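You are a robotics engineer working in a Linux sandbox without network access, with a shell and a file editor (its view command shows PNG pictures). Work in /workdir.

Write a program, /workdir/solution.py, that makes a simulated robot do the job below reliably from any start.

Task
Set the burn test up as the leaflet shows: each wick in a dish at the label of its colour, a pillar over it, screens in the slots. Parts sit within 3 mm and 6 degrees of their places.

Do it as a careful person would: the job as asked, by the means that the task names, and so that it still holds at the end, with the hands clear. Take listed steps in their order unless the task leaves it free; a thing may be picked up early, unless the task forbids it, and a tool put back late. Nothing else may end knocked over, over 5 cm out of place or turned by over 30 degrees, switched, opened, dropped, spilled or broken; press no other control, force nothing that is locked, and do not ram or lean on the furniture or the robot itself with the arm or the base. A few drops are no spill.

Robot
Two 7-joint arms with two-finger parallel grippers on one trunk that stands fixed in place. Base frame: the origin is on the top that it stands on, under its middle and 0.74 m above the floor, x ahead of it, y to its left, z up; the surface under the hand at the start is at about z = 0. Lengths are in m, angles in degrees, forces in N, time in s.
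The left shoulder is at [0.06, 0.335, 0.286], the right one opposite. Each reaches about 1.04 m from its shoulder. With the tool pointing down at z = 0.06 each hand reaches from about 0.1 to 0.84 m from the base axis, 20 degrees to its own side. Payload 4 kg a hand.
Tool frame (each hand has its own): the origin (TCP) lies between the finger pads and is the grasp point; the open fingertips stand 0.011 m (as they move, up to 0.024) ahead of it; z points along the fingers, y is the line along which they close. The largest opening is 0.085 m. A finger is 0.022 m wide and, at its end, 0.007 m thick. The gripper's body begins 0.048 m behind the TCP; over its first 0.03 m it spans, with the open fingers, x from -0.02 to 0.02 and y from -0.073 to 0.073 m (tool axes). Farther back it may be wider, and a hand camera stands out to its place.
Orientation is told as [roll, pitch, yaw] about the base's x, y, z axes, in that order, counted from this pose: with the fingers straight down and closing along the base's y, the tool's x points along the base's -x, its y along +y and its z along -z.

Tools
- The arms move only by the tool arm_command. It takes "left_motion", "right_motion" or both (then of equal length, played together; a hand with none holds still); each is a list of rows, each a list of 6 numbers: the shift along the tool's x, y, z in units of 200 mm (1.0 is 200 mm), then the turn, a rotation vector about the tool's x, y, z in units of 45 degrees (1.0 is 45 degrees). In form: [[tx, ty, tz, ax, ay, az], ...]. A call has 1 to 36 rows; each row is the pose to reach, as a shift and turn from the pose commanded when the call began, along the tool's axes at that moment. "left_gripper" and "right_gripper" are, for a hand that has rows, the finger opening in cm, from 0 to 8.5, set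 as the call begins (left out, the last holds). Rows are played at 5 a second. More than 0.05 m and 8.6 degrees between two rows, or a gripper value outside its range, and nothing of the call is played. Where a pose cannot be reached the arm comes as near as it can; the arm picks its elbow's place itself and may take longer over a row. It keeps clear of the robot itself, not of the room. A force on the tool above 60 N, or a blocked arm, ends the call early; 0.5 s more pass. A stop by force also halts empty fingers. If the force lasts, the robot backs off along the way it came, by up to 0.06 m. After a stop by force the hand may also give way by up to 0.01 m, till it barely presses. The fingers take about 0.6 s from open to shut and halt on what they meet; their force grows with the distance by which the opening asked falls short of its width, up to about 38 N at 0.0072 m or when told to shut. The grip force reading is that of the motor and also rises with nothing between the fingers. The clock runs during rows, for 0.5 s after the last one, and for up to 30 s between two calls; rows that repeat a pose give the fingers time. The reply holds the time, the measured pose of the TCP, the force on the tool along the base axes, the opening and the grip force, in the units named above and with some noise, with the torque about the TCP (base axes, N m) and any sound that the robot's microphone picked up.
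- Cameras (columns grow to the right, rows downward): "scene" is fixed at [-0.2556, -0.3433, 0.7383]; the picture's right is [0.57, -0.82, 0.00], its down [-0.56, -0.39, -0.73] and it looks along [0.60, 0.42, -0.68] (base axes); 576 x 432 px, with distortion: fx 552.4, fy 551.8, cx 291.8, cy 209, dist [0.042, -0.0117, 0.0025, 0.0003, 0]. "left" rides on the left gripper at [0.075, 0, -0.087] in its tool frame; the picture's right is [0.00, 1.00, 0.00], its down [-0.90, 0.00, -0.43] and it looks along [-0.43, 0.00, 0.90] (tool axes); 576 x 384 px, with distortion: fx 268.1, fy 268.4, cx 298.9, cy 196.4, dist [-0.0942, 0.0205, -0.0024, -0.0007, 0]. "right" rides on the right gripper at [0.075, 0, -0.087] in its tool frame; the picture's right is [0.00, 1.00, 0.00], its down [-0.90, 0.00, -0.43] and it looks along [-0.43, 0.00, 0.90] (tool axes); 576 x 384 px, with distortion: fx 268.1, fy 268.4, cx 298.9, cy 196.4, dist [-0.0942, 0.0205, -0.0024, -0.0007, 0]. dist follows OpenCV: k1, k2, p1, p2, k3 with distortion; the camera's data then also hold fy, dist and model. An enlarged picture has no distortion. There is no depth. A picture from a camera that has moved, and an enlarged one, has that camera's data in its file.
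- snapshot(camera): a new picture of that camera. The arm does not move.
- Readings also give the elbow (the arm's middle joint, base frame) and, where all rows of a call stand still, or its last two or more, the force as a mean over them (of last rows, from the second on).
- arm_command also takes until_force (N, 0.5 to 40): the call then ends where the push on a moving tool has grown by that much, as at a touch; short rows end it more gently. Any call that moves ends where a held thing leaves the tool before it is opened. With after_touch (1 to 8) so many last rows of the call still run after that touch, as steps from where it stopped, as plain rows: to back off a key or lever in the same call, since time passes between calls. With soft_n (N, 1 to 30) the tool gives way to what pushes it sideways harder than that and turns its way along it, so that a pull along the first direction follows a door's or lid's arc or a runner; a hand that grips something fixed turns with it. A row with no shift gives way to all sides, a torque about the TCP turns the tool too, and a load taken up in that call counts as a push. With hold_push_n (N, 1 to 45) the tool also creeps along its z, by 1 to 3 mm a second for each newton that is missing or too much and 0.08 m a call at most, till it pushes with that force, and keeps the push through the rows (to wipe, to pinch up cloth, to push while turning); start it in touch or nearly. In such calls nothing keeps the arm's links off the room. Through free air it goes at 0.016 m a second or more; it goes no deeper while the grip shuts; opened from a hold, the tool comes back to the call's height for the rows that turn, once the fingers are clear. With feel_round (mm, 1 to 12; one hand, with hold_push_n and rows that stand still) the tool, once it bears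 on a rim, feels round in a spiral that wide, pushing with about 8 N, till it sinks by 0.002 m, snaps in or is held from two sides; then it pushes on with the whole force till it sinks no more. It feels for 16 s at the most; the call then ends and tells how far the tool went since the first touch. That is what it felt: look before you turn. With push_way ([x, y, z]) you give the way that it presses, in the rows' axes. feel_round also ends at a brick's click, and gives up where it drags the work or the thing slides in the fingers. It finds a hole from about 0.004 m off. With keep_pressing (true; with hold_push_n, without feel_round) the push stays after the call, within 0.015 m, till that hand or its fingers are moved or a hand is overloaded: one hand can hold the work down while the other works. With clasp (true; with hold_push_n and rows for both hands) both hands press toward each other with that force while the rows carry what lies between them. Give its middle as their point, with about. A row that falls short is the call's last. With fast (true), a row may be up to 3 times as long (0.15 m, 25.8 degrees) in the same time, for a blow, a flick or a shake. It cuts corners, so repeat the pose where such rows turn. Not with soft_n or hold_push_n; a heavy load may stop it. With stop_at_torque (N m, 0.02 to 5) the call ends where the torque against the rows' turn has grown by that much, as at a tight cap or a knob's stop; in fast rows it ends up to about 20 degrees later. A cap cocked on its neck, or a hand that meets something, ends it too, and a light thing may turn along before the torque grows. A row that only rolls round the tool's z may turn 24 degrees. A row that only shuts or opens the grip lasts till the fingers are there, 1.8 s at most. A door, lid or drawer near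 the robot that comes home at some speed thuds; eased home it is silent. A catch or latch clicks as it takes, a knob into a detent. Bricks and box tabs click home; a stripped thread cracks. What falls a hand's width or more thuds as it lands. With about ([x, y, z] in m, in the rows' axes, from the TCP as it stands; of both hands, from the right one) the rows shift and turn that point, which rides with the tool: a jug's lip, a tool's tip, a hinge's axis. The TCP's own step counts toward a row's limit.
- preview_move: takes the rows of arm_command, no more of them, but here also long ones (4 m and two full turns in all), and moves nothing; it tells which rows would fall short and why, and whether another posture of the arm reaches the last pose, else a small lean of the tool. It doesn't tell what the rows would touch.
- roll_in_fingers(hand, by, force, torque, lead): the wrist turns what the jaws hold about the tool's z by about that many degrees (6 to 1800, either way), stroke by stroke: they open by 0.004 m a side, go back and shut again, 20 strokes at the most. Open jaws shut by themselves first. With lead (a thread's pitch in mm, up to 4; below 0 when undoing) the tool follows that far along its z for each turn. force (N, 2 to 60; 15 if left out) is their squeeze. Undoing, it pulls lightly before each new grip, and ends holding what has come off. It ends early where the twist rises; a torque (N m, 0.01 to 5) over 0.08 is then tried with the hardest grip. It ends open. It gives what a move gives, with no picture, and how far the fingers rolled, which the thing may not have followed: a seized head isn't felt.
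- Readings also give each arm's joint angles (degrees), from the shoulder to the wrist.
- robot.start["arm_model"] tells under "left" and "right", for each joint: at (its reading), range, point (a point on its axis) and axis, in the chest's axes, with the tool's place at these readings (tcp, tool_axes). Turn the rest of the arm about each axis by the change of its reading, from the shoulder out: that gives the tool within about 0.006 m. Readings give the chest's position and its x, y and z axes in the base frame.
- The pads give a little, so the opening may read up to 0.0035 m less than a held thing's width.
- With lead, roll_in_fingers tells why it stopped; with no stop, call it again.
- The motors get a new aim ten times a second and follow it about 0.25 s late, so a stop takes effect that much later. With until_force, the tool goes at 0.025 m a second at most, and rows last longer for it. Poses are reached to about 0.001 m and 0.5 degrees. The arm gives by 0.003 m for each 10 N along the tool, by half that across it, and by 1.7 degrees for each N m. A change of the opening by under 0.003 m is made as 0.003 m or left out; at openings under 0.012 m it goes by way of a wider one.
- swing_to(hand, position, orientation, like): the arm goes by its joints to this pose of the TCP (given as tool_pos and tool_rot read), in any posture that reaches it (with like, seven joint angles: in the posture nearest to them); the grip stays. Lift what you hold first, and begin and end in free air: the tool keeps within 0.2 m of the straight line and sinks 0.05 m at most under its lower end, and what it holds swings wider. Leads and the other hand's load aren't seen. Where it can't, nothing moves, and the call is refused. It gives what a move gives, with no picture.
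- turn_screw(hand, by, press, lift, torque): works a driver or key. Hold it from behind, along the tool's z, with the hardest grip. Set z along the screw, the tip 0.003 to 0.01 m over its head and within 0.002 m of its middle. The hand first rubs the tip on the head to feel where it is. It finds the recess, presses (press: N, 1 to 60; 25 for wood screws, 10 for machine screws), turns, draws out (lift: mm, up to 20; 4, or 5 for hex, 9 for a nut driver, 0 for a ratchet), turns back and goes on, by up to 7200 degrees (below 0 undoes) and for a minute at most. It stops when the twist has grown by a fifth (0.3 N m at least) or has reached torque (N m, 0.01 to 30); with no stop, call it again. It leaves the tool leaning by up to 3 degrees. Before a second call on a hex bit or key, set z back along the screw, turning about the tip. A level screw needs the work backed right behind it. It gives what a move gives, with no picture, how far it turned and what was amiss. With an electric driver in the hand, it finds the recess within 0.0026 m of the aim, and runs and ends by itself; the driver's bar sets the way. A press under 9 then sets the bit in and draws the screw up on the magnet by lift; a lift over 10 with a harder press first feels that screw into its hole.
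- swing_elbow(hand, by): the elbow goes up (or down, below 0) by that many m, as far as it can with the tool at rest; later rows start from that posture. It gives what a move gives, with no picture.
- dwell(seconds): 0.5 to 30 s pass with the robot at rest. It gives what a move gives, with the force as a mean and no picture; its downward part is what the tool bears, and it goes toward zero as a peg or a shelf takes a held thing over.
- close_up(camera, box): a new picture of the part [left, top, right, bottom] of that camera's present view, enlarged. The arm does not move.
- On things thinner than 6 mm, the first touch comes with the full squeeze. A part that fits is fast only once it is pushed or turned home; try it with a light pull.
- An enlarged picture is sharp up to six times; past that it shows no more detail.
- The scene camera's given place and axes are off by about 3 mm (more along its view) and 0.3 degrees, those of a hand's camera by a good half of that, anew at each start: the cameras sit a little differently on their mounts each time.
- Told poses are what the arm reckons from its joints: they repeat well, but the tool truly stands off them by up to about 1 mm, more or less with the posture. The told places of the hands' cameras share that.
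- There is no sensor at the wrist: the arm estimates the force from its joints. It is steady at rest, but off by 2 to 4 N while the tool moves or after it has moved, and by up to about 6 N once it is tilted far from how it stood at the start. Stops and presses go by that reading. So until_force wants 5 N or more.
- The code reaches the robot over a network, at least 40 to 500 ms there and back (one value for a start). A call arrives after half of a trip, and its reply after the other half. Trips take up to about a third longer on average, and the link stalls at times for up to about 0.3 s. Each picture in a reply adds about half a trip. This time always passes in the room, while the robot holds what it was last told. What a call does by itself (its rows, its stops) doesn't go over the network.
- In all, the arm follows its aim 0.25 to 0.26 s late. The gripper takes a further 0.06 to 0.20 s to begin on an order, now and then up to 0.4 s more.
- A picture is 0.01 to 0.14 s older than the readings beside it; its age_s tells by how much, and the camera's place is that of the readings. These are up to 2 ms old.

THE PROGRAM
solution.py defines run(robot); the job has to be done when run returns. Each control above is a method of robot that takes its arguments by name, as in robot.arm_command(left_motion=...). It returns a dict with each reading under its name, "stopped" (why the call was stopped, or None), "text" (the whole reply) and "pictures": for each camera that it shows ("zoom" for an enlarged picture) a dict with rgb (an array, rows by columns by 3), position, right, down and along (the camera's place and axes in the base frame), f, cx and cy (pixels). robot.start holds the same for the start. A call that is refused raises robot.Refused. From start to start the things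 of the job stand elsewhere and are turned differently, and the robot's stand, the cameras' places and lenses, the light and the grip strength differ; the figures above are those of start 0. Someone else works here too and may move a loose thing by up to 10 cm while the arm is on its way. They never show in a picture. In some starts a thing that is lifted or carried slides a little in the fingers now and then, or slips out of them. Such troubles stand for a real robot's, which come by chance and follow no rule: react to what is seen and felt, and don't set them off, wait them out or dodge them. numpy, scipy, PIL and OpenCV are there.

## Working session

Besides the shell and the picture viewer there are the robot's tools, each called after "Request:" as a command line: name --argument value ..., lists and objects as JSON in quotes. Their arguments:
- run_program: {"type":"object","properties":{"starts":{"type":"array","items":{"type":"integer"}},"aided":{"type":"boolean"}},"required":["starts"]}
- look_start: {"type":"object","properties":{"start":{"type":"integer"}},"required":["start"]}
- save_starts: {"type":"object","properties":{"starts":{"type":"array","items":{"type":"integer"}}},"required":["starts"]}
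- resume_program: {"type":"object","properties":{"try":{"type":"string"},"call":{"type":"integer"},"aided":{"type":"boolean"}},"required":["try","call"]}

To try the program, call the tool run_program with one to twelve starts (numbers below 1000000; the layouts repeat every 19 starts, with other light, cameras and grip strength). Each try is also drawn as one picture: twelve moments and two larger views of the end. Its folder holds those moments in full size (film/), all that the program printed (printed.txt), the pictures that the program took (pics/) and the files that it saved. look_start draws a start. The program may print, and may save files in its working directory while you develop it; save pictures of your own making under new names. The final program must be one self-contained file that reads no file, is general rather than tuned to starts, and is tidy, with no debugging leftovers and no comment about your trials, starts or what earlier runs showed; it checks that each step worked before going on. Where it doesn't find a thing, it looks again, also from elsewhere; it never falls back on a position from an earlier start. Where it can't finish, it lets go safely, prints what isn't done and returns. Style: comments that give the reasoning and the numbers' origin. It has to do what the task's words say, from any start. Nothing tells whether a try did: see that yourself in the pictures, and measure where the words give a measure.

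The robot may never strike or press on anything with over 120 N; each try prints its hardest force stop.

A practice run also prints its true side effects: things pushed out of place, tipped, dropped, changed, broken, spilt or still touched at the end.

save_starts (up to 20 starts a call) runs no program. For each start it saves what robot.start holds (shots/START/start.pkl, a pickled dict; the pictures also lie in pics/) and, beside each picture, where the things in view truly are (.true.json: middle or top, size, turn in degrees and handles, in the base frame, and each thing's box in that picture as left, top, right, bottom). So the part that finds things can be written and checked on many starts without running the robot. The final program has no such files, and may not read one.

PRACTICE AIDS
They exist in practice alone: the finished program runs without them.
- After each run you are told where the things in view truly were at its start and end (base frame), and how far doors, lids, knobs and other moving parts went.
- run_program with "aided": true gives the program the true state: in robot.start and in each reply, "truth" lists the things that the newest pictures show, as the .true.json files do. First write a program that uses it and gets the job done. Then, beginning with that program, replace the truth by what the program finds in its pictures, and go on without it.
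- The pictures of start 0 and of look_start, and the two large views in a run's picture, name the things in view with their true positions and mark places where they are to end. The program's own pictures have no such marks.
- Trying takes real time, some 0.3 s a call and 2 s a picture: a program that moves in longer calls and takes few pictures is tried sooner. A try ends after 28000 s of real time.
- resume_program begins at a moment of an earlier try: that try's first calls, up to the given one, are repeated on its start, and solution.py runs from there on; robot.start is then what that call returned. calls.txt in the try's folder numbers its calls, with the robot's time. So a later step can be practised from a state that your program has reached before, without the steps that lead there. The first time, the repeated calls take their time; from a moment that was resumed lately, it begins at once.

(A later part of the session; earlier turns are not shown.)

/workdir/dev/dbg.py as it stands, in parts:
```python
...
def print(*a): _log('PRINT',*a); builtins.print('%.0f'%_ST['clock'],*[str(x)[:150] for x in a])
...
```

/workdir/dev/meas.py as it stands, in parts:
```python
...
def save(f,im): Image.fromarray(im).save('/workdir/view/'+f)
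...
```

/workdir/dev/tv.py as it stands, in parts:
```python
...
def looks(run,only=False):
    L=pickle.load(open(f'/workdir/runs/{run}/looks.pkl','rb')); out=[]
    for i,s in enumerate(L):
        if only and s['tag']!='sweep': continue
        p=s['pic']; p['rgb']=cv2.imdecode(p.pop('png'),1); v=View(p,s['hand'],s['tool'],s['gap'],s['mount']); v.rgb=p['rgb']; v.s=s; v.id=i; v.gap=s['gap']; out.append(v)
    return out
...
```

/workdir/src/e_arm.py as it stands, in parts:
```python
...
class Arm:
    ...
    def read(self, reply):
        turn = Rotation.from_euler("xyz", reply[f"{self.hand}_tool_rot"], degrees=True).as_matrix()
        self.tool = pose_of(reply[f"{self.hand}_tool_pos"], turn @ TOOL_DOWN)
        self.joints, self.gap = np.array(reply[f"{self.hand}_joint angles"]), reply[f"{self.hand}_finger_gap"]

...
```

View /workdir/runs/034_start126/film.png

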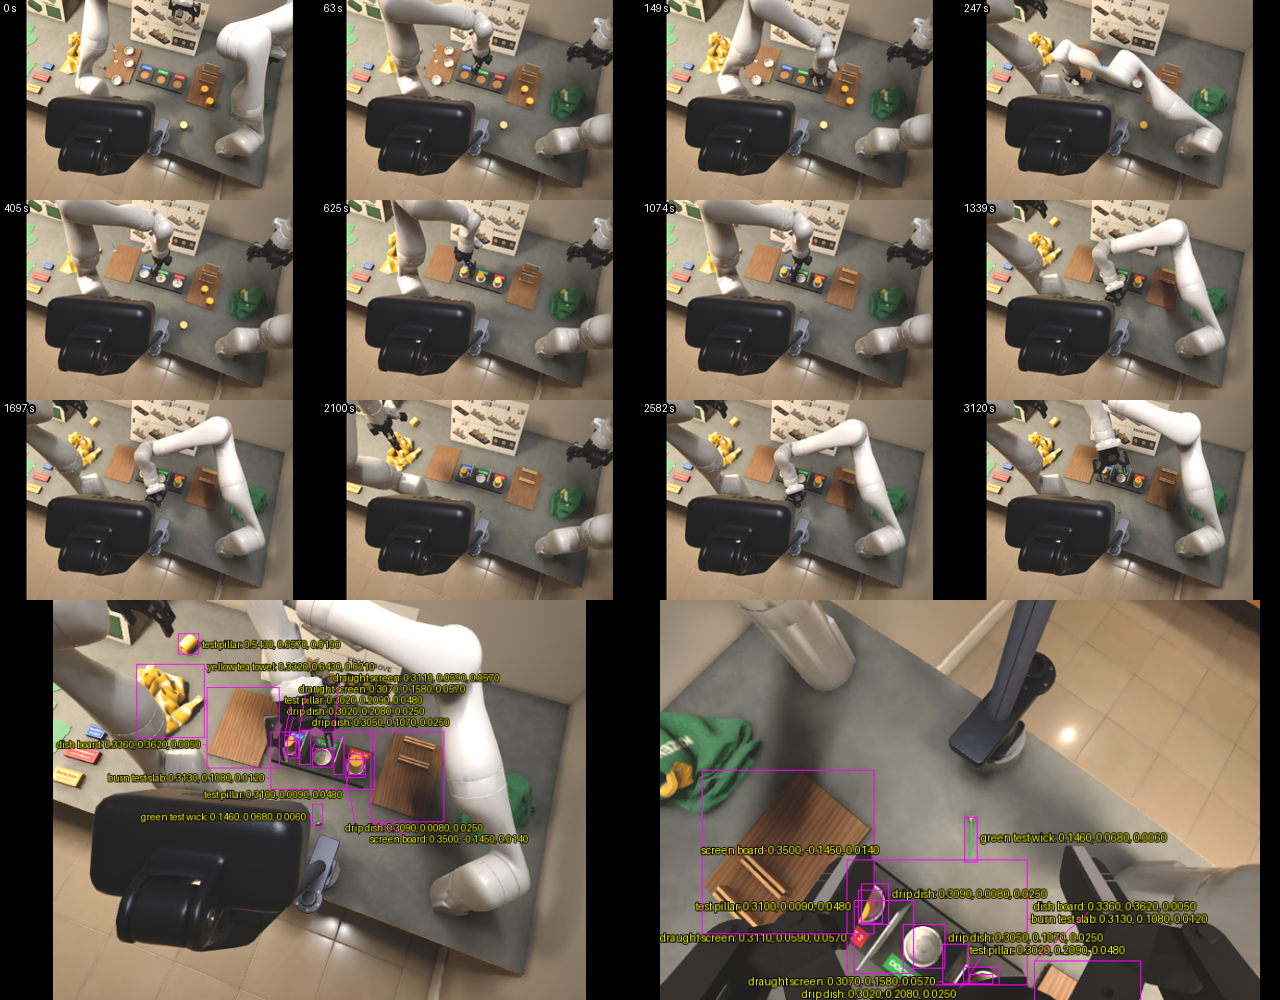

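```bash
cd /workdir; sed -n 228,292p runs/034_start126/log.txt | cut -c1-190; sed -n 388,412p runs/034_start126/log.txt | cut -c1-190; ls runs/034_start126/film
```

```text
 566.0    mv#246 l [305.8 109.9 160.2] e [-0.2  0.4  0.2] 0.1deg F [ 2.1  0.6 -0.1] gap 85.0 q [ 37  15  -5 120   2  45   0] 
 573.2    swing#247 l [305.6 108.6 160. ] dq 0
 579.5    swing#250 l [305.6 108.6 160. ] dq 2
 585.7    swing#253 l [305.6 108.6 160. ] dq 3
 585.7   slab v86 0.90 n825 [ 0.1 -0.  -0.1] 0.01deg
 585.7   fit v87 pillar 0.80 moved [ 0.8  0.7 -0.1] 0.3deg  CHECK n3
 585.7 PLAN pillar left lean 10 tilt 0 cost 0.5 [ 260.2 -190.    35. ] -> [301.7 208.6  48. ] 
 591.1    swing#256 l [ 254.9 -199.3  160. ] dq 3
 592.4    mv#257 l [ 255.2 -199.5  107.5] e [ 0.3 -0.2 -1. ] 0.2deg F [ 1.7 -2.1  1.8] gap 85.0 q [73 50 -1 67  9 70 42] 
 592.4   fit v92 pillar 0.90 moved [ 0.2  1.4 -0.4] 0.3deg 
 594.6    mv#259 l [ 254.8 -198.3  108.2] e [-0.1 -0.   0.1] 0.4deg F [ 2.  -1.8  1.3] gap 52.3 q [73 50 -1 68  9 70 42] 
 597.5    mv#260 l [ 259.7 -190.4   58.6] e [ 0.3  0.1 -0.3] 0.4deg F [ 0.3 -1.4  0. ] gap 52.3 q [72 53 -2 72 10 63 42] 
 599.5    mv#261 l [ 259.6 -190.4   58.6] e [ 0.2  0.1 -0.3] 0.2deg F [ 0.3  0.1 -1.2] gap 37.4 q [72 53 -1 72 10 63 42] 
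 607.2    mv#262 l [303.5 207.6 155.5] e [-0.  -0.   0.2] 0.3deg F [ 0.8 -0.8 -1.2] gap 37.4 q [ 44  16  21 122  -6  53   8] 
 607.2   fit v93 pillar 0.90 moved [ 0.2 -0.5  0.2] 0.3deg  HELD
 607.2   slab v93 0.92 n161 [-0.2  0.1  0. ] 0.00deg
 609.1    mv#264 l [303.6 208.2 141.4] e [ 0.5 -0.2 -0.4] 0.3deg F [ 0.1  1.  -0.2] gap 37.4 q [ 43  18  21 123  -6  50   9] 
 609.1   fit v94 pillar 0.93 moved [ 0.  -0.1  0. ] 0.1deg  HELD
 609.1   slab v94 0.91 n152 [-0.   0.  -0.1] 0.00deg
 610.8    mv#266 l [303.6 208.2 141.7] e [ 0.4 -0.1 -0. ] 0.2deg F [ 0.1  1.1 -0.2] gap 37.4 q [ 43  18  21 123  -6  50   9] 
 619.2    mv#267 l [303.2 208.2  71.4] e [-0.  -0.1  1.7] 0.3deg F [-0.2 -3.6  0.1] gap 37.4 q [ 41  28  18 128 -12  36  15] TOUCH
 619.2   lower -> -0.3
 621.4    mv#268 l [303.3 208.2  71.4] e [0.1 0.  0. ] 0.0deg F [ 0.  -3.7 -0.1] gap 52.6 q [ 41  28  18 128 -12  36  15] 
 623.0    mv#269 l [310.5 204.3 120.4] e [-0.4  0.5 -0.2] 0.3deg F [ 2.  -0.9  1.3] gap 52.6 q [ 43  21  20 124  -8  46  11] 
 625.1    mv#270 l [310.7 204.1 120.9] e [-0.2  0.3  0.3] 0.3deg F [ 2.  -0.8  1.1] gap 85.0 q [ 43  21  20 124  -8  47  11] 
 625.1 INSPECT ['pillar']
 626.5    mv#271 l [310.9 204.7 159.9] e [-0.   0.9 -0.1] 0.4deg F [ 0.7  0.1 -0.6] gap 85.0 q [ 44  16  21 121  -6  54   9] 
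 633.5    swing#272 l [301.7 208.6 160. ] dq 3
 639.6    swing#275 l [301.7 208.6 160. ] dq 3
 645.9    swing#278 l [301.7 208.6 160. ] dq 5
 645.9   slab v95 0.90 n587 [-0.1  0.1  0.1] 0.03deg
 645.9   fit v96 pillar 0.77 moved [ 0.9  0.6 -0.1] 0.2deg  CHECK n3
 645.9 PLAN screen left lean 0 tilt 2 cost 0.4 [ 449.3 -144.2   55.7] -> [311.5  58.8  56.5] 
 651.6    swing#281 l [ 445.7 -145.4  160. ] dq 2
 652.7    mv#282 l [ 445.8 -145.2  147.2] e [0.1 0.2 0.1] 0.2deg F [ 1.2  0.2 -0.5] gap 85.0 q [51 48 -2 62  4 69 36] 
 652.7   fit v101 screen 0.80 moved [-1.   0.8 -1. ] 1.4deg 
 654.8    mv#284 l [ 446.5 -142.9  146.3] e [0.6 0.1 0.1] 0.2deg F [ 1.7  0.6 -0.8] gap 18.3 q [50 48 -3 63  4 68 37] 
 657.9    mv#285 l [ 447.5 -143.1   96.1] e [ 0.3  0.1 -0.1] 0.2deg F [ 0.6 -0.3  1.1] gap 18.3 q [50 51 -2 67  2 61 37] 
 660.0    mv#286 l [ 447.8 -143.1   96.1] e [ 0.6  0.1 -0.1] 0.2deg F [1.6 0.  0.9] gap 2.7 q [50 51 -2 67  2 61 37] 
 666.6    mv#287 l [311.5  58.6 193.4] e [-0.  -0.2 -0.6] 0.3deg F [-0.1 -1.4 -1.2] gap 2.7 q [ 62  16  18 111  -6  54 -42] 
 666.6   fit v102 screen 0.86 moved [ 0.7 -0.3  0.6] 0.3deg  HELD
 666.6   slab v102 0.84 n317 [ 0.1 -0.1 -0. ] 0.03deg
 671.2    mv#289 l [326.3  60.3 123.4] e [ 0.3  0.5 -0.5] 0.3deg F [-1.4  0.  -0.8] gap 2.7 q [ 50  30  16 108 -19  55 -26] 
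 671.2   fit v103 screen 0.73 moved [-0.1  0.1  0.1] 0.3deg  HELD
 671.2   slab v103 0.83 n269 [ 0.1 -0.2 -0. ] 0.03deg
 673.0    mv#291 l [326.1  60.1 123.6] e [ 0.   0.4 -0.2] 0.2deg F [-1.5 -0.1 -0.9] gap 2.7 q [ 50  29  16 108 -19  55 -26] 
 675.4    mv#292 l [325.9  59.7 112.8] e [-0.2 -0.  -0.3] 0.2deg F [ 1.2 -1.8 -1.2] gap 2.7 q [ 50  31  16 108 -19  53 -25] 
 675.4   lower -> -2.0
 679.5    mv#293 l [313.   59.4 106. ] e [ 0.2  0.2 -0.3] 0.4deg F [ 0.3 -0.5 -1. ] gap 2.7 q [ 61  26  19 118 -14  38 -35] 
 682.2    mv#294 l [312.4  59.2  98. ] e [-0.4 -0.   2.5] 0.2deg F [ 0.2 -1.1 -0.8] gap 2.7 q [ 60  27  18 119 -14  36 -34] TOUCH
 682.2   lower -> 0.7
 684.0   TEXT  [[1.0, 0.0, 0.0], [0.0, 1.0, 0.0], [0.0, 0.0, 1.0]] heard: thud, thud
 684.0    mv#295 l [313.3  59.4  97.9] e [ 0.9  0.2 -0.1] 0.0deg F [ 0.7 -0.6 -1. ] gap 17.9 q [ 60  27  18 119 -14  36 -34] 
 685.7    mv#296 l [313.   59.8 148. ] e [0.8 0.3 0. ] 0.1deg F [ 0.1 -0.7 -1.4] gap 17.9 q [ 62  21  21 116 -10  45 -38] 
 687.9    mv#297 l [312.9  59.9 147.5] e [ 0.7  0.4 -0.5] 0.0deg F [ 0.1 -0.7 -1.4] gap 85.0 q [ 62  21  21 116 -10  45 -38] 
 687.9 INSPECT ['screen']
 689.0    mv#298 l [312.7  60.3 159.8] e [ 0.5  0.8 -0.2] 0.1deg F [-0.6 -0.2 -0.7] gap 85.0 q [ 63  19  21 115 -10  47 -39] 
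 694.5    swing#299 l [311.5  58.8 160. ] dq 1
 700.7    swing#302 l [311.5  58.8 160. ] dq 1
 707.0    swing#305 l [311.5  58.8 160. ] dq 3
 707.0   slab v104 0.77 n754 [ 0.1 -0.2  0.1] 0.01deg
 707.0   fit v105 screen 0.54 moved [-0.4  1.2 -1. ] 0.8deg  CHECK n3
 707.0 PLAN screen right lean 0 tilt 2 cost 0.5 [ 383.9 -144.9   55.9] -> [307.7 158.7  56.5] 
 713.7    swing#308 l [330. 520. 360.] dq 6
 718.0    swing#309 r [ 381.3 -144.6  160. ] dq 2
1104.1 PLAN green wick right lean 60 tilt 96 cost 5.3 [149.9  62.2   7.3] -> [305.6 108.6  53. ] 
1106.9    mv#484 l [441.8 756.7 159.5] e [-0.4 -0.2 -0.5] 0.2deg F [ 1.1 -1.1  2. ] gap 85.0 q [-49  43  -1  71   1  66 -88] 
1114.2    swing#485 l [330. 520. 360.] dq 5
1123.1    swing#486 r [179.3  90.3 160. ] dq 1
1124.6    mv#487 r [179.   89.9  67.2] e [-0.3 -0.4 -0.4] 0.2deg F [1.3 0.8 0.8] gap 85.0 q [ 44  67 -49  70  23  88 134] 
1124.6   fit v203 green wick 0.67 moved [ 0. -0. -0.] 0.9deg 
1126.7    mv#489 r [179.   90.6  67.6] e [ 0.1 -0.  -0. ] 0.1deg F [ 1.   0.2 -0.4] gap 18.3 q [ 44  67 -49  70  24  88 135] 
1129.6    mv#490 r [158.4  70.3  28.9] e [ 0.3  0.1 -0. ] 0.2deg F [1.3 0.1 0.1] gap 18.3 q [ 44  69 -48  77  25  80 133] 
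1132.7    mv#491 r [158.4  70.3  26.1] e [0.3 0.1 3.1] 0.1deg F [1.3 0.5 0.9] gap 18.3 q [ 44  69 -48  77  25  80 133] TOUCH
1133.8    mv#492 r [158.4  70.3  26.1] e [ 0.3  0.1 -0.4] 0.1deg F [1.3 0.4 0.7] gap 18.3 q [ 44  69 -48  77  25  80 133] 
1135.9    mv#493 r [158.4  70.4  26.1] e [ 0.3  0.2 -0.4] 0.1deg F [1.3 0.6 0.4] gap 2.3 q [ 44  69 -48  77  25  80 133] 
1143.4    mv#494 r [284.5 108.2 173.1] e [-0.4  0.4 -0.5] 0.4deg F [ 0.1 -0.8  0.1] gap 2.3 q [ 83  43 -19 109  78  77  29] 
1143.4   fit v204 green wick 0.77 moved [ 0.1 -0.3  0.3] 1.5deg  HELD
1143.4   slab v204 0.33 n245 [ 1.4 -0.   0.1] 0.06deg
1148.5    mv#496 r [287.1 107.2  84.3] e [-0.  -0.   0.1] 0.2deg F [-0.5  1.1  0.6] gap 2.3 q [ 83  54 -17 110  84  73  18] 
1148.5   fit v205 green wick 0.74 moved [ 1.  -0.  -0.2] 2.4deg  HELD
1148.5   slab v205 0.20 n280 [ 0.4 -0.1  0.4] 0.04deg
1164.9    mv#498 r [157.4  69.6  46.9] e [-0.5 -0.7 -0.5] 0.2deg F [2.  1.8 0.3] gap 2.3 q [ 43  67 -49  78  24  81 132] 
1169.0    mv#499 r [158.   70.5  26.2] e [0.1 0.2 1.3] 0.2deg F [1.4 0.8 3.3] gap 2.3 q [ 43  69 -48  78  25  79 133] 
1169.0   lower -> -0.1
1171.1    mv#500 r [157.5  70.9  26.2] e [-0.4  0.6  1.3] 0.3deg F [0.7 1.8 3. ] gap 17.5 q [ 43  69 -48  78  25  79 133] 
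1172.8    mv#501 r [178.3  90.3  66.5] e [0.  0.3 0.5] 0.2deg F [ 0.7  0.4 -0.6] gap 17.9 q [ 44  67 -49  71  24  87 135] 
1175.5    mv#502 r [178.1  90.1  65.8] e [-0.2  0.1 -0.2] 0.2deg F [ 0.7  0.4 -0.5] gap 85.0 q [ 44  67 -49  71  24  87 135] 
1175.5 PRINT Trouble: the slab is not where it was
1187.1    swing#504 r [ 440. -160.  320.] dq 0
00_0s.png
01_63s.png
02_149s.png
03_247s.png
04_405s.png
05_625s.png
06_1074s.png
07_1339s.png
08_1697s.png
09_2100s.png
10_2582s.png
11_3120s.png
```

```bash
cd /workdir; cat > /tmp/t5.py <<'EOF'
exec(open('/workdir/dev/tv.py').read())
V=looks('034_start126',False)
ims=[cv2.resize(V[i].rgb,(576,384)) for i in (86,87,95,102,103,104,204,205,203)]
save('a.png',np.vstack([np.hstack(ims[i:i+3]) for i in (0,3,6)]))
EOF
python3 /tmp/t5.py; sed -n 285,296p runs/034_start126/calls.txt | cut -c1-260
```

```text
285 657.9 s arm_command
286 660.0 s arm_command
287 666.6 s arm_command
288 667.0 s close_up
289 671.2 s arm_command
290 671.6 s close_up
291 673.0 s arm_command
292 675.4 s arm_command
293 679.5 s arm_command
294 682.2 s arm_command
295 684.0 s arm_command
296 685.7 s arm_command
```

View /workdir/view/a.png

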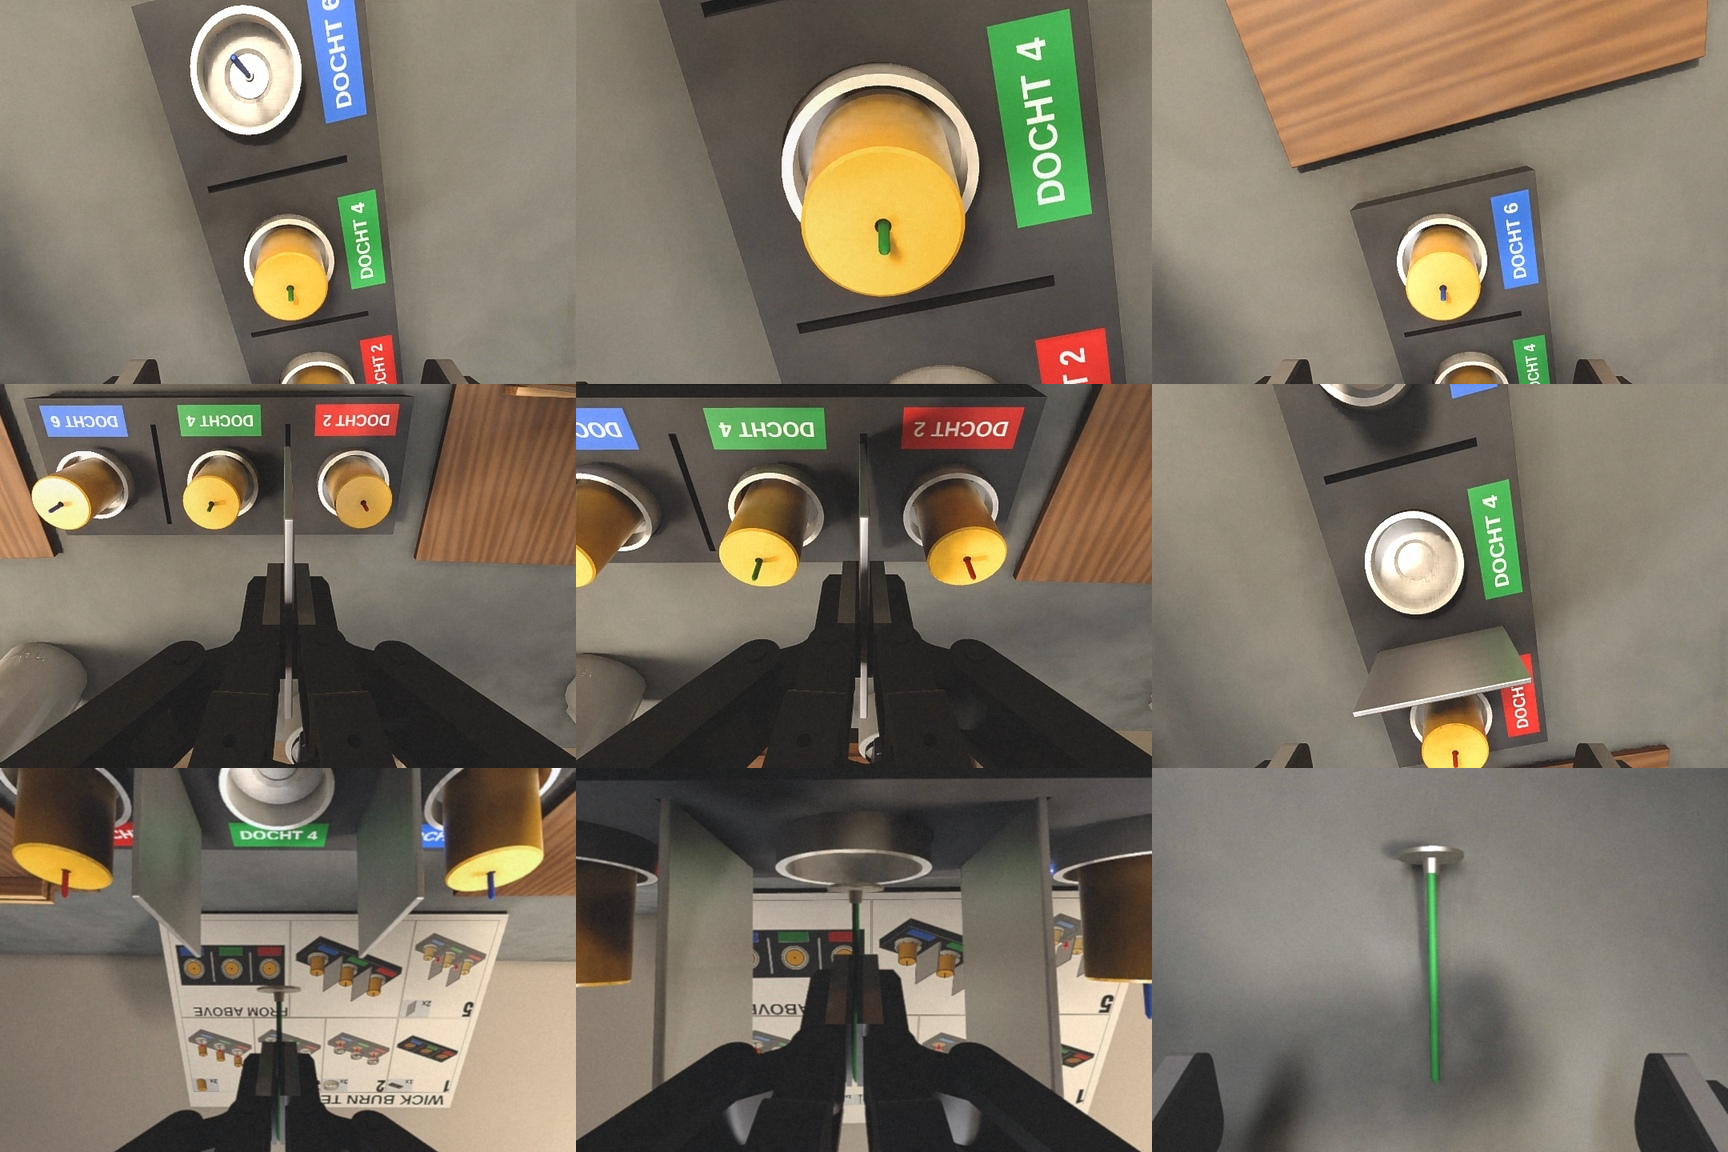

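```bash
cd /workdir; cat > solution.py <<'EOF'
import numpy as np
def show(tag,r):
    print(tag,r.get('clock'),r.get('left_tool_pos'),r.get('left_contact_force'),[ (t['name'],t['centre'],t['tilt']) for t in r.get('truth',[]) if 'pillar' in t['name'] or 'green' in t['name'] and 'wick' in t['name']], r['text'][r['text'].find('heard'):][:30] if 'heard' in r['text'] else '')
def run(robot):
    show('start',robot.start)
    show('a',robot.snapshot(camera='left'))
    for i in range(6):
        show('dwell',robot.dwell(seconds=1))
        show('b',robot.snapshot(camera='left'))
EOF
```

```text
(no output)
```

Request:
resume_program --try "034_start126" --call 293 --aided true

```text
start 126: the program ran to its end; ended at 695 s after 13 calls; force stops 0; side effects: bt screen1 is still touched; picture: runs/035_start126/film.png
truly, at the start (base frame, m): burn test slab middle [0.313, 0.108, 0.012], turned 92.0 degrees; drip dish middle [0.214, 0.344, 0.019], turned -172.0 degrees; red test wick middle [0.262, 0.485, 0.005], turned 1.0 degrees; test pillar middle [0.089, -0.098, 0.026], turned -116.0 degrees; drip dish middle [0.338, 0.322, 0.019], turned -86.0 degrees; green test wick middle [0.333, 0.407, 0.043], turned -86.0 degrees; test pillar middle [0.26, -0.19, 0.035], turned -90.0 degrees; drip dish middle [0.416, 0.355, 0.019], turned 85.0 degrees; blue test wick middle [0.399, 0.445, 0.043], turned 89.0 degrees; test pillar middle [0.318, -0.145, 0.035], turned -90.0 degrees; draught screen middle [0.384, -0.145, 0.057], turned -90.0 degrees; draught screen middle [0.449, -0.145, 0.057], turned -90.0 degrees; burn test leaflet middle [0.615, 0.184, 0.133], turned -87.0 degrees; green t-shirt middle [0.344, -0.393, 0.036], its own corners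 (two of the hem, then the upper outer ends) [[0.264, -0.39, 0.003], [0.34, -0.371, 0.002], [0.362, -0.493, 0.001], [0.285, -0.322, 0.003]], the middle of its top edge [0.438, -0.446, 0.002], 18% lying open; screen board middle [0.35, -0.145, 0.014], turned -90.0 degrees; dish board middle [0.336, 0.362, 0.005], turned -86.0 degrees
truly, at the end (base frame, m): burn test slab middle [0.313, 0.108, 0.012], turned 92.0 degrees; drip dish middle [0.305, 0.107, 0.025], turned -91.0 degrees; red test wick middle [0.31, 0.009, 0.053], turned 160.0 degrees; test pillar middle [0.31, 0.009, 0.048], turned -84.0 degrees; drip dish middle [0.302, 0.208, 0.025], turned -84.0 degrees; green test wick middle [0.507, 0.742, 0.005], turned -47.0 degrees; test pillar middle [0.302, 0.209, 0.048], turned 2.0 degrees; drip dish middle [0.309, 0.008, 0.025], turned 27.0 degrees; blue test wick middle [0.302, 0.208, 0.053], turned 41.0 degrees; test pillar middle [0.397, 0.177, 0.019], turned 70.0 degrees; draught screen middle [0.383, -0.145, 0.057], turned -90.0 degrees; draught screen middle [0.313, 0.059, 0.066], turned 2.0 degrees; screen board middle [0.35, -0.145, 0.014], turned -90.0 degrees; burn test leaflet middle [0.615, 0.184, 0.133], turned -87.0 degrees; dish board middle [0.336, 0.362, 0.005], turned -86.0 degrees; green t-shirt middle [0.344, -0.393, 0.036], its own corners (two of the hem, then the upper outer ends) [[0.264, -0.39, 0.003], [0.34, -0.371, 0.002], [0.362, -0.493, 0.001], [0.285, -0.322, 0.003]], the middle of its top edge [0.438, -0.446, 0.002], 18% lying open
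), ('green test wick', [0.507, 0.742, 0.005], 97), ('test pillar', [0.302, 0.209, 0.048], 0), ('test pillar', [0.397, 0.177, 0.019], 90)] heard: thud, thud
b None None None [('test pillar', [0.31, 0.009, 0.048], 0), ('green test wick', [0.507, 0.742, 0.005], 97), ('test pillar', [0.302, 0.209, 0.048], 0), ('test pillar', [0.397, 0.177, 0.019], 90)] 
dwell 684.4 [0.3127, 0.0593, 0.1061] [1.2, -0.6, -0.7] [('test pillar', [0.31, 0.009, 0.048], 0), ('green test wick', [0.507, 0.742, 0.005], 97), ('test pillar', [0.302, 0.209, 0.048], 0), ('test pillar', [0.397, 0.177, 0.019], 90)] 
b None None None [('test pillar', [0.31, 0.009, 0.048], 0), ('green test wick', [0.507, 0.742, 0.005], 97), ('test pillar', [0.302, 0.209, 0.048], 0), ('test pillar', [0.397, 0.177, 0.019], 90)] 
dwell 686.8 [0.3127, 0.0593, 0.1061] [1.2, -0.5, -0.7] [('test pillar', [0.31, 0.009, 0.048], 0), ('green test wick', [0.507, 0.742, 0.005], 97), ('test pillar', [0.302, 0.209, 0.048], 0), ('test pillar', [0.397, 0.177, 0.019], 90)] 
b None None None [('test pillar', [0.31, 0.009, 0.048], 0), ('green test wick', [0.507, 0.742, 0.005], 97), ('test pillar', [0.302, 0.209, 0.048], 0), ('test pillar', [0.397, 0.177, 0.019], 90)] 
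dwell 689.2 [0.3127, 0.0593, 0.1061] [1.2, -0.5, -0.9] [('test pillar', [0.31, 0.009, 0.048], 0), ('green test wick', [0.507, 0.742, 0.005], 97), ('test pillar', [0.302, 0.209, 0.048], 0), ('test pillar', [0.397, 0.177, 0.019], 90)] 
b None None None [('test pillar', [0.31, 0.009, 0.048], 0), ('green test wick', [0.507, 0.742, 0.005], 97), ('test pillar', [0.302, 0.209, 0.048], 0), ('test pillar', [0.397, 0.177, 0.019], 90)] 
dwell 691.6 [0.3127, 0.0593, 0.106] [1.1, -0.5, -0.9] [('test pillar', [0.31, 0.009, 0.048], 0), ('green test wick', [0.507, 0.742, 0.005], 97), ('test pillar', [0.302, 0.209, 0.048], 0), ('test pillar', [0.397, 0.177, 0.019], 90)] 
b None None None [('test pillar', [0.31, 0.009, 0.048], 0), ('green test wick', [0.507, 0.742, 0.005], 97), ('test pillar', [0.302, 0.209, 0.048], 0), ('test pillar', [0.397, 0.177, 0.019], 90)] 
dwell 694.1 [0.3127, 0.0593, 0.106] [1.2, -0.4, -0.9] [('test pillar', [0.31, 0.009, 0.048], 0), ('green test wick', [0.507, 0.742, 0.005], 97), ('test pillar', [0.302, 0.209, 0.048], 0), ('test pillar', [0.397, 0.177, 0.019], 90)] 
b None None None [('test pillar', [0.31, 0.009, 0.048], 0), ('green test wick', [0.507, 0.742, 0.005], 97), ('test pillar', [0.302, 0.209, 0.048], 0), ('test pillar', [0.397, 0.177, 0.019], 90)]
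```

```bash
cd /workdir; head -5 runs/035_start126/printed.txt | cut -c1-400; cat runs/035_start126/calls.txt | tail -16
```

```text
start 679.5 [0.3129, 0.0595, 0.1062] [0.3, -0.5, -1.0] [('test pillar', [0.31, 0.009, 0.048], 0), ('green test wick', [0.306, 0.108, 0.053], 0), ('test pillar', [0.302, 0.209, 0.048], 0), ('test pillar', [0.306, 0.109, 0.048], 0)] 
a None None None [('test pillar', [0.31, 0.009, 0.048], 0), ('green test wick', [0.306, 0.108, 0.053], 0), ('test pillar', [0.302, 0.209, 0.048], 0), ('test pillar', [0.306, 0.109, 0.048], 0)] 
dwell 681.9 [0.3127, 0.0593, 0.1061] [1.1, -0.5, -0.7] [('test pillar', [0.31, 0.009, 0.048], 0), ('green test wick', [0.507, 0.742, 0.005], 97), ('test pillar', [0.302, 0.209, 0.048], 0), ('test pillar', [0.397, 0.177, 0.019], 90)] heard: thud, thud
b None None None [('test pillar', [0.31, 0.009, 0.048], 0), ('green test wick', [0.507, 0.742, 0.005], 97), ('test pillar', [0.302, 0.209, 0.048], 0), ('test pillar', [0.397, 0.177, 0.019], 90)] 
dwell 684.4 [0.3127, 0.0593, 0.1061] [1.2, -0.6, -0.7] [('test pillar', [0.31, 0.009, 0.048], 0), ('green test wick', [0.507, 0.742, 0.005], 97), ('test pillar', [0.302, 0.209, 0.048], 0), ('test pillar', [0.397, 0.177, 0.019], 90)] 
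291 673.0 s arm_command
292 675.4 s arm_command
293 679.5 s arm_command
294 679.8 s snapshot
295 681.9 s dwell
296 682.3 s snapshot
297 684.4 s dwell
298 684.8 s snapshot
299 686.8 s dwell
300 687.2 s snapshot
301 689.2 s dwell
302 689.6 s snapshot
303 691.6 s dwell
304 692.0 s snapshot
305 694.1 s dwell
306 694.4 s snapshot
```

Request:
resume_program --try "034_start126" --call 290 --aided true

```text
start 126: the program ran to its end; ended at 687 s after 13 calls; force stops 0; side effects: bt screen1 is still touched; picture: runs/036_start126/film.png
truly, at the start (base frame, m): burn test slab middle [0.313, 0.108, 0.012], turned 92.0 degrees; drip dish middle [0.214, 0.344, 0.019], turned -172.0 degrees; red test wick middle [0.262, 0.485, 0.005], turned 1.0 degrees; test pillar middle [0.089, -0.098, 0.026], turned -116.0 degrees; drip dish middle [0.338, 0.322, 0.019], turned -86.0 degrees; green test wick middle [0.333, 0.407, 0.043], turned -86.0 degrees; test pillar middle [0.26, -0.19, 0.035], turned -90.0 degrees; drip dish middle [0.416, 0.355, 0.019], turned 85.0 degrees; blue test wick middle [0.399, 0.445, 0.043], turned 89.0 degrees; test pillar middle [0.318, -0.145, 0.035], turned -90.0 degrees; draught screen middle [0.384, -0.145, 0.057], turned -90.0 degrees; draught screen middle [0.449, -0.145, 0.057], turned -90.0 degrees; burn test leaflet middle [0.615, 0.184, 0.133], turned -87.0 degrees; green t-shirt middle [0.344, -0.393, 0.036], its own corners (two of the hem, then the upper outer ends) [[0.264, -0.39, 0.003], [0.34, -0.371, 0.002], [0.362, -0.493, 0.001], [0.285, -0.322, 0.003]], the middle of its top edge [0.438, -0.446, 0.002], 18% lying open; screen board middle [0.35, -0.145, 0.014], turned -90.0 degrees; dish board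 middle [0.336, 0.362, 0.005], turned -86.0 degrees
truly, at the end (base frame, m): burn test slab middle [0.313, 0.108, 0.012], turned 92.0 degrees; drip dish middle [0.306, 0.108, 0.025], turned -98.0 degrees; red test wick middle [0.31, 0.009, 0.053], turned 160.0 degrees; test pillar middle [0.31, 0.009, 0.048], turned -84.0 degrees; drip dish middle [0.302, 0.208, 0.025], turned -84.0 degrees; green test wick middle [0.306, 0.108, 0.053], turned -157.0 degrees; test pillar middle [0.302, 0.209, 0.048], turned 2.0 degrees; drip dish middle [0.309, 0.008, 0.025], turned 27.0 degrees; blue test wick middle [0.302, 0.208, 0.053], turned 41.0 degrees; test pillar middle [0.306, 0.109, 0.048], turned -102.0 degrees; draught screen middle [0.383, -0.145, 0.057], turned -90.0 degrees; draught screen middle [0.319, 0.059, 0.084], turned 2.0 degrees; screen board middle [0.35, -0.145, 0.014], turned -90.0 degrees; burn test leaflet middle [0.615, 0.184, 0.133], turned -87.0 degrees; dish board middle [0.336, 0.362, 0.005], turned -86.0 degrees; green t-shirt middle [0.344, -0.393, 0.036], its own corners (two of the hem, then the upper outer ends) [[0.264, -0.39, 0.003], [0.34, -0.371, 0.002], [0.362, -0.493, 0.001], [0.285, -0.322, 0.003]], the middle of its top edge [0.438, -0.446, 0.002], 18% lying open
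.9] [('test pillar', [0.31, 0.009, 0.048], 0), ('green test wick', [0.306, 0.108, 0.053], 0), ('test pillar', [0.302, 0.209, 0.048], 0), ('test pillar', [0.306, 0.109, 0.048], 0)] 
b None None None [('test pillar', [0.31, 0.009, 0.048], 0), ('green test wick', [0.306, 0.108, 0.053], 0), ('test pillar', [0.302, 0.209, 0.048], 0), ('test pillar', [0.306, 0.109, 0.048], 0)] 
dwell 676.7 [0.3262, 0.06, 0.1235] [-1.4, -0.2, -0.9] [('test pillar', [0.31, 0.009, 0.048], 0), ('green test wick', [0.306, 0.108, 0.053], 0), ('test pillar', [0.302, 0.209, 0.048], 0), ('test pillar', [0.306, 0.109, 0.048], 0)] 
b None None None [('test pillar', [0.31, 0.009, 0.048], 0), ('green test wick', [0.306, 0.108, 0.053], 0), ('test pillar', [0.302, 0.209, 0.048], 0), ('test pillar', [0.306, 0.109, 0.048], 0)] 
dwell 679.1 [0.3262, 0.06, 0.1235] [-1.4, -0.2, -0.9] [('test pillar', [0.31, 0.009, 0.048], 0), ('green test wick', [0.306, 0.108, 0.053], 0), ('test pillar', [0.302, 0.209, 0.048], 0), ('test pillar', [0.306, 0.109, 0.048], 0)] 
b None None None [('test pillar', [0.31, 0.009, 0.048], 0), ('green test wick', [0.306, 0.108, 0.053], 0), ('test pillar', [0.302, 0.209, 0.048], 0), ('test pillar', [0.306, 0.109, 0.048], 0)] 
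dwell 681.5 [0.3262, 0.06, 0.1235] [-1.4, -0.1, -0.9] [('test pillar', [0.31, 0.009, 0.048], 0), ('green test wick', [0.306, 0.108, 0.053], 0), ('test pillar', [0.302, 0.209, 0.048], 0), ('test pillar', [0.306, 0.109, 0.048], 0)] 
b None None None [('test pillar', [0.31, 0.009, 0.048], 0), ('green test wick', [0.306, 0.108, 0.053], 0), ('test pillar', [0.302, 0.209, 0.048], 0), ('test pillar', [0.306, 0.109, 0.048], 0)] 
dwell 683.9 [0.3262, 0.06, 0.1235] [-1.4, -0.2, -0.7] [('test pillar', [0.31, 0.009, 0.048], 0), ('green test wick', [0.306, 0.108, 0.053], 0), ('test pillar', [0.302, 0.209, 0.048], 0), ('test pillar', [0.306, 0.109, 0.048], 0)] 
b None None None [('test pillar', [0.31, 0.009, 0.048], 0), ('green test wick', [0.306, 0.108, 0.053], 0), ('test pillar', [0.302, 0.209, 0.048], 0), ('test pillar', [0.306, 0.109, 0.048], 0)] 
dwell 686.3 [0.3262, 0.06, 0.1235] [-1.4, -0.1, -0.8] [('test pillar', [0.31, 0.009, 0.048], 0), ('green test wick', [0.306, 0.108, 0.053], 0), ('test pillar', [0.302, 0.209, 0.048], 0), ('test pillar', [0.306, 0.109, 0.048], 0)] 
b None None None [('test pillar', [0.31, 0.009, 0.048], 0), ('green test wick', [0.306, 0.108, 0.053], 0), ('test pillar', [0.302, 0.209, 0.048], 0), ('test pillar', [0.306, 0.109, 0.048], 0)]
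```

```bash
cd /workdir; sed -n 1,215p src/b_fit.py; grep -a "GATHER" runs/034_start126/log.txt | cut -c1-250 | sed -n 2,6p
```

```text
# ---------------------------------------------------------------------------------------------
# Pictures, and outlines fitted to them
# ---------------------------------------------------------------------------------------------
def camera_of(picture):
    return pose_of(picture["position"], with_axes([picture[key] for key in ("right", "down", "along")]))


class View:
    """An enlarged (so undistorted) picture of a hand camera."""

    def __init__(self, picture, hand, tool, gap, mount):
        self.hand, self.tool, self.mount = hand, tool, mount
        self.f, self.centre = picture["f"], np.array([picture["cx"], picture["cy"]])
        self.told = camera_of(picture)
        # The offset of 15 grey levels keeps the grain of dark areas from growing in the logarithm.
        self.log = cv2.GaussianBlur(np.log(picture["rgb"].astype(np.float32) + 15), (0, 0), 0.8)
        self.size = np.array(self.log.shape[1::-1])
        self.clear = np.ones(self.log.shape[:2], np.uint8)
        for low, high in finger_boxes(gap, gap)[[0, 1, 2, 4, 5, 6]]:
            self.cover(self.clear, place(tool, corners(low - 0.5 * MM, high + 0.5 * MM)))

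    @property
    def camera(self):
        """The told pose, corrected by the hand's mount error (shared by all views of that hand)."""
        return self.told @ self.mount

    def project(self, points):
        local = place(inverse(self.camera), points)
        depth = np.maximum(local[..., 2:], 0.01)
        return self.f * local[..., :2] / depth + self.centre, depth[..., 0]

    def cover(self, mask, points):
        """Blanks the convex hull of these points in a mask."""
        cv2.fillConvexPoly(mask, cv2.convexHull(np.rint(self.project(points)[0]).astype(np.int32)), 0)

    def read(self, image, pixels):
        """Bilinear samples of an image at a 2-D array of pixels; zero outside of it."""
        return cv2.remap(image, pixels.astype(np.float32), None, cv2.INTER_LINEAR)

    def shows(self, pixels, mask=None):
        inside = np.all((pixels > 3) & (pixels < self.size - 4), axis=-1)
        u, v = np.moveaxis(np.clip(np.rint(pixels), 0, self.size - 1).astype(int), -1, 0)
        return inside & ((self.clear if mask is None else mask)[v, u] > 0)


# An outline is an array of samples [point, direction of the edge, hue], made for an eye in the
# thing's frame. With a hue, only a fall of that hue toward the edge's right counts as an edge.
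def line(a, b, count, hue=(0, 0, 0)):
    a, b = np.asarray(a, float), np.asarray(b, float)
    points = a + (np.arange(count)[:, None] + 0.5) / count * (b - a)
    return np.hstack([points, np.tile(np.append(unit(b - a), hue), (count, 1))])


def ring(radius, z, count):
    angle = (np.arange(count) + 0.5) * 2 * np.pi / count
    cos, sin, zero = np.cos(angle), np.sin(angle), np.zeros(count)
    return np.column_stack([radius * cos, radius * sin, zero + z, -sin, cos] + [zero] * 4)


def rectangle(x, y, half, z, pitch, hue=(0, 0, 0)):
    ends = [np.array([x + dx, y + dy, z]) for dx, dy in corners_2d(half)]
    return np.vstack([line(a, b, max(4, int(gap_between(a, b) / pitch)), hue)
                      for a, b in zip(ends, ends[1:] + ends[:1])])


def flanks(radius, low, high, eye, count, hue=(0, 0, 0)):
    """The two straight edges of a cylinder's silhouette."""
    toward = unit(eye * [1, 1, 0])
    cos = min(radius / max(np.hypot(*eye[:2]), 1e-6), 1)
    ahead, side = radius * cos * toward, radius * np.sqrt(1 - cos ** 2) * np.cross(UP, toward)
    return np.vstack([line(ahead + side + low * UP, ahead + side + high * UP, count, hue),
                      line(ahead - side + high * UP, ahead - side + low * UP, count, hue)])


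def facing(samples, eye):
    """Those samples of a ring at which the cylinder's wall faces the eye."""
    return samples[np.sum((eye - samples[:, :3])[:, :2] * samples[:, :2], axis=1) > 0]


def dish_outline(eye):
    """The wall begins over a chamfer of 1.5 mm."""
    radius, top = HALF["dish"], HEIGHT["dish"]
    foot = ring(radius, 1.5 * MM, 40)
    if eye[2] < top:
        return np.vstack([foot if eye[2] < 0 else facing(foot, eye), facing(ring(radius, top, 48), eye),
                          flanks(radius, 3 * MM, top - MM, eye, 6)])
    # The conical seat in the floor shows where the line of sight clears the wall.
    seat = ring(12.5 * MM, 7 * MM, 24)
    sight = eye - seat[:, :3]
    at_rim = seat[:, :2] + sight[:, :2] * (top - seat[:, 2:3]) / sight[:, 2:]
    return np.vstack([ring(radius, top, 48), ring(DISH_BORE, top, 48), facing(foot, eye),
                      seat[np.linalg.norm(at_rim, axis=1) < DISH_BORE - MM]])


def pillar_outline(eye):
    """The foot has a funnel 16 mm wide, the top a chamfer of 1 mm and the 3.8 mm bore."""
    radius, top = HALF["pillar"], HEIGHT["pillar"]
    foot, shoulder = ring(radius, 0, 40), ring(radius, top - MM, 40)
    samples = [flanks(radius, 3 * MM, top - 3 * MM, eye, 16)] if np.hypot(*eye[:2]) > 2 * radius else []
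    samples += [foot, ring(8 * MM, 0, 16)] if eye[2] < 0 else [facing(foot, eye)]
    if eye[2] > top:
        samples += [facing(shoulder, -eye), facing(ring(radius - MM, top, 40), eye), ring(1.9 * MM, top, 12)]
    else:
        samples += [facing(shoulder, eye)]
    return np.vstack(samples)


def wick_outline(eye, colour):
    """The tab, the coloured stem above its 6.5 mm collar, and the stem's two ends."""
    hue, top, collar = STEM_HUES[colour], HEIGHT["wick"], 6.5 * MM
    toward = unit(eye * [1, 1, 0])
    side = 0.5 * STEM_R * np.cross(UP, toward)
    # Of each round end the picture shows the half that sticks out farthest.
    tip = top * UP - STEM_R * toward * (1 if eye[2] > top else -1)
    root = collar * UP + STEM_R * toward
    # Seen edge-on, the tab is just a stroke that any straight edge could stand in for.
    tab = ring(HALF["wick"], 0.8 * MM, 10 + int(26 * abs(unit(eye)[2])))
    return np.vstack([tab, flanks(STEM_R, 9 * MM, top - MM, eye, 24, hue),
                      line(tip + side, tip - side, 5, hue), line(root - side, root + side, 3, hue)])


def screen_outline(eye):
    """The faces mirror their surroundings, but the top edge shines. Of the upright edges those
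    count that belong to a face which is turned to the eye. Seen edge-on, as in the fingers, only
    the three corners in sight tell where it is in its plane, so they get many samples."""
    half, top = np.array([HALF["screen"], SCREEN_HALF_THICK]), HEIGHT["screen"]
    if abs(eye[1]) < 10 * MM < abs(eye[0]) - half[0]:
        x, y = np.sign(eye[0]) * half
        samples = [line((x, -0.6 * y, 0), (x, 0.6 * y, 0), 10, WHITE)]
        samples += [line((end, -0.6 * y, top), (end, 0.6 * y, top), 10) for end in (x, -x)]
        for side in (y, -y):
            samples += [line((x, side, 0), (x, side, top), 16), line((x, side, top), (-x, side, top), 16)]
        return np.vstack(samples)
    samples = [rectangle(0, 0, half, top, 3 * MM, WHITE)]
    for corner in corners_2d(half):
        if np.any(np.sign(corner) * eye[:2] > half):
            samples.append(line([*corner, 20 * MM], [*corner, top - 3 * MM], 10))
    return np.vstack(samples)


def face_outline(eye):
    """The face of a screen that is turned to the eye."""
    y = np.sign(eye[1]) * SCREEN_HALF_THICK
    ends = [(x, y, z + HEIGHT["screen"] / 2) for x, z in corners_2d([HALF["screen"], HEIGHT["screen"] / 2])]
    return np.vstack([line(a, b, 24) for a, b in zip(ends, ends[1:] + ends[:1])])


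def slab_outline(labels):
    samples = [rectangle(0, 0, SLAB_HALF, SLAB_TOP, 10 * MM)]
    samples += [rectangle(x, SLOT_Y, SLOT_HALF, SLAB_TOP, 5 * MM) for x in SLOT_X]
    samples += [rectangle(x, LABEL_Y, LABEL_HALF, SLAB_TOP, 3 * MM, HUES[colour])
                for x, colour in zip(RECESS_X, labels)]
    samples = np.vstack(samples)
    return lambda eye: samples


def outline_of(part):
    if part.kind == "wick":
        return lambda eye: wick_outline(eye, part.colour)
    if part.fallen:
        return face_outline
    return {"dish": dish_outline, "pillar": pillar_outline, "screen": screen_outline}[part.kind]


BLOOM = 1.1  # leaves the labels and slots their true size in the pictures
RANDOM = np.random.default_rng(0)
PEAKS = 5  # edges kept for each sample
FAINT_EDGE = 0.03  # change of log colour per pixel that counts half; the grain gives about 0.01


@dataclass
class Edges:
    """What the pictures show across each visible sample of an outline. Offsets are in m at the
    sample's depth; a small motion of the sample changes them by its part along the normal."""
    points: np.ndarray
    normals: np.ndarray
    offsets: np.ndarray
    weights: np.ndarray
    blur: np.ndarray
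    tinted: np.ndarray

    @staticmethod
    def join(many):
        return Edges(*map(np.concatenate, zip(*(vars(edges).values() for edges in many))))

    def slopes(self, pivot):
        """How the offsets depend on a twist about the pivot."""
        return np.hstack([self.normals, np.cross(self.points - pivot, self.normals)])

    def support(self):
        """For each sample, how well an edge backs it where it now lies (0 to 1)."""
        return np.max(self.weights * np.exp(-0.5 * (self.offsets / self.blur[:, None]) ** 2), axis=1)


def find_edges(outline, pose, view, span, hidden_by=()):
    """Searches a view for edges up to span to both sides of the outline."""
    camera, mask = view.camera, view.clear.copy()
    for points in hidden_by:
        view.cover(mask, points)
    samples = outline(place(inverse(pose), camera[:3, 3]))
    samples = samples[view.shows(view.project(place(pose, samples[:, :3]))[0], mask)]
    points, hues = place(pose, samples[:, :3]), samples[:, 6:]
    if not len(points):
        return Edges(points, points, np.zeros((0, PEAKS)), np.zeros((0, PEAKS)), np.zeros(0), np.zeros(0, bool))
    pixels, depth = view.project(points)
    normals = unit(np.cross(points - camera[:3, 3], samples[:, 3:6] @ pose[:3, :3].T))
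    across = normals @ camera[:3, :2]
    pixel = depth / view.f * np.linalg.norm(across, axis=1)
    reach = int(np.clip(span / np.median(pixel), 5, 80)) + 2
    steps = np.arange(-reach, reach + 1)
    profile = pixels[:, None] + steps[:, None] * unit(across)[:, None]
    colours = view.read(view.log, profile)
    fall = (colours[:, :-2] - colours[:, 2:]) / 2
 857.9 GATHER []
 915.1 GATHER [('green wick', [562.0, 496.0, 6.0], 97)]
1044.0 GATHER [('green wick', [150.0, 62.0, 7.0], 96), ('pillar', [542.0, 659.0, 19.0], 90)]
1225.0 GATHER [('green wick', [150.0, 62.0, 8.0], 95)]
1401.0 GATHER [('green wick', [149.0, 63.0, 7.0], 96)]
```

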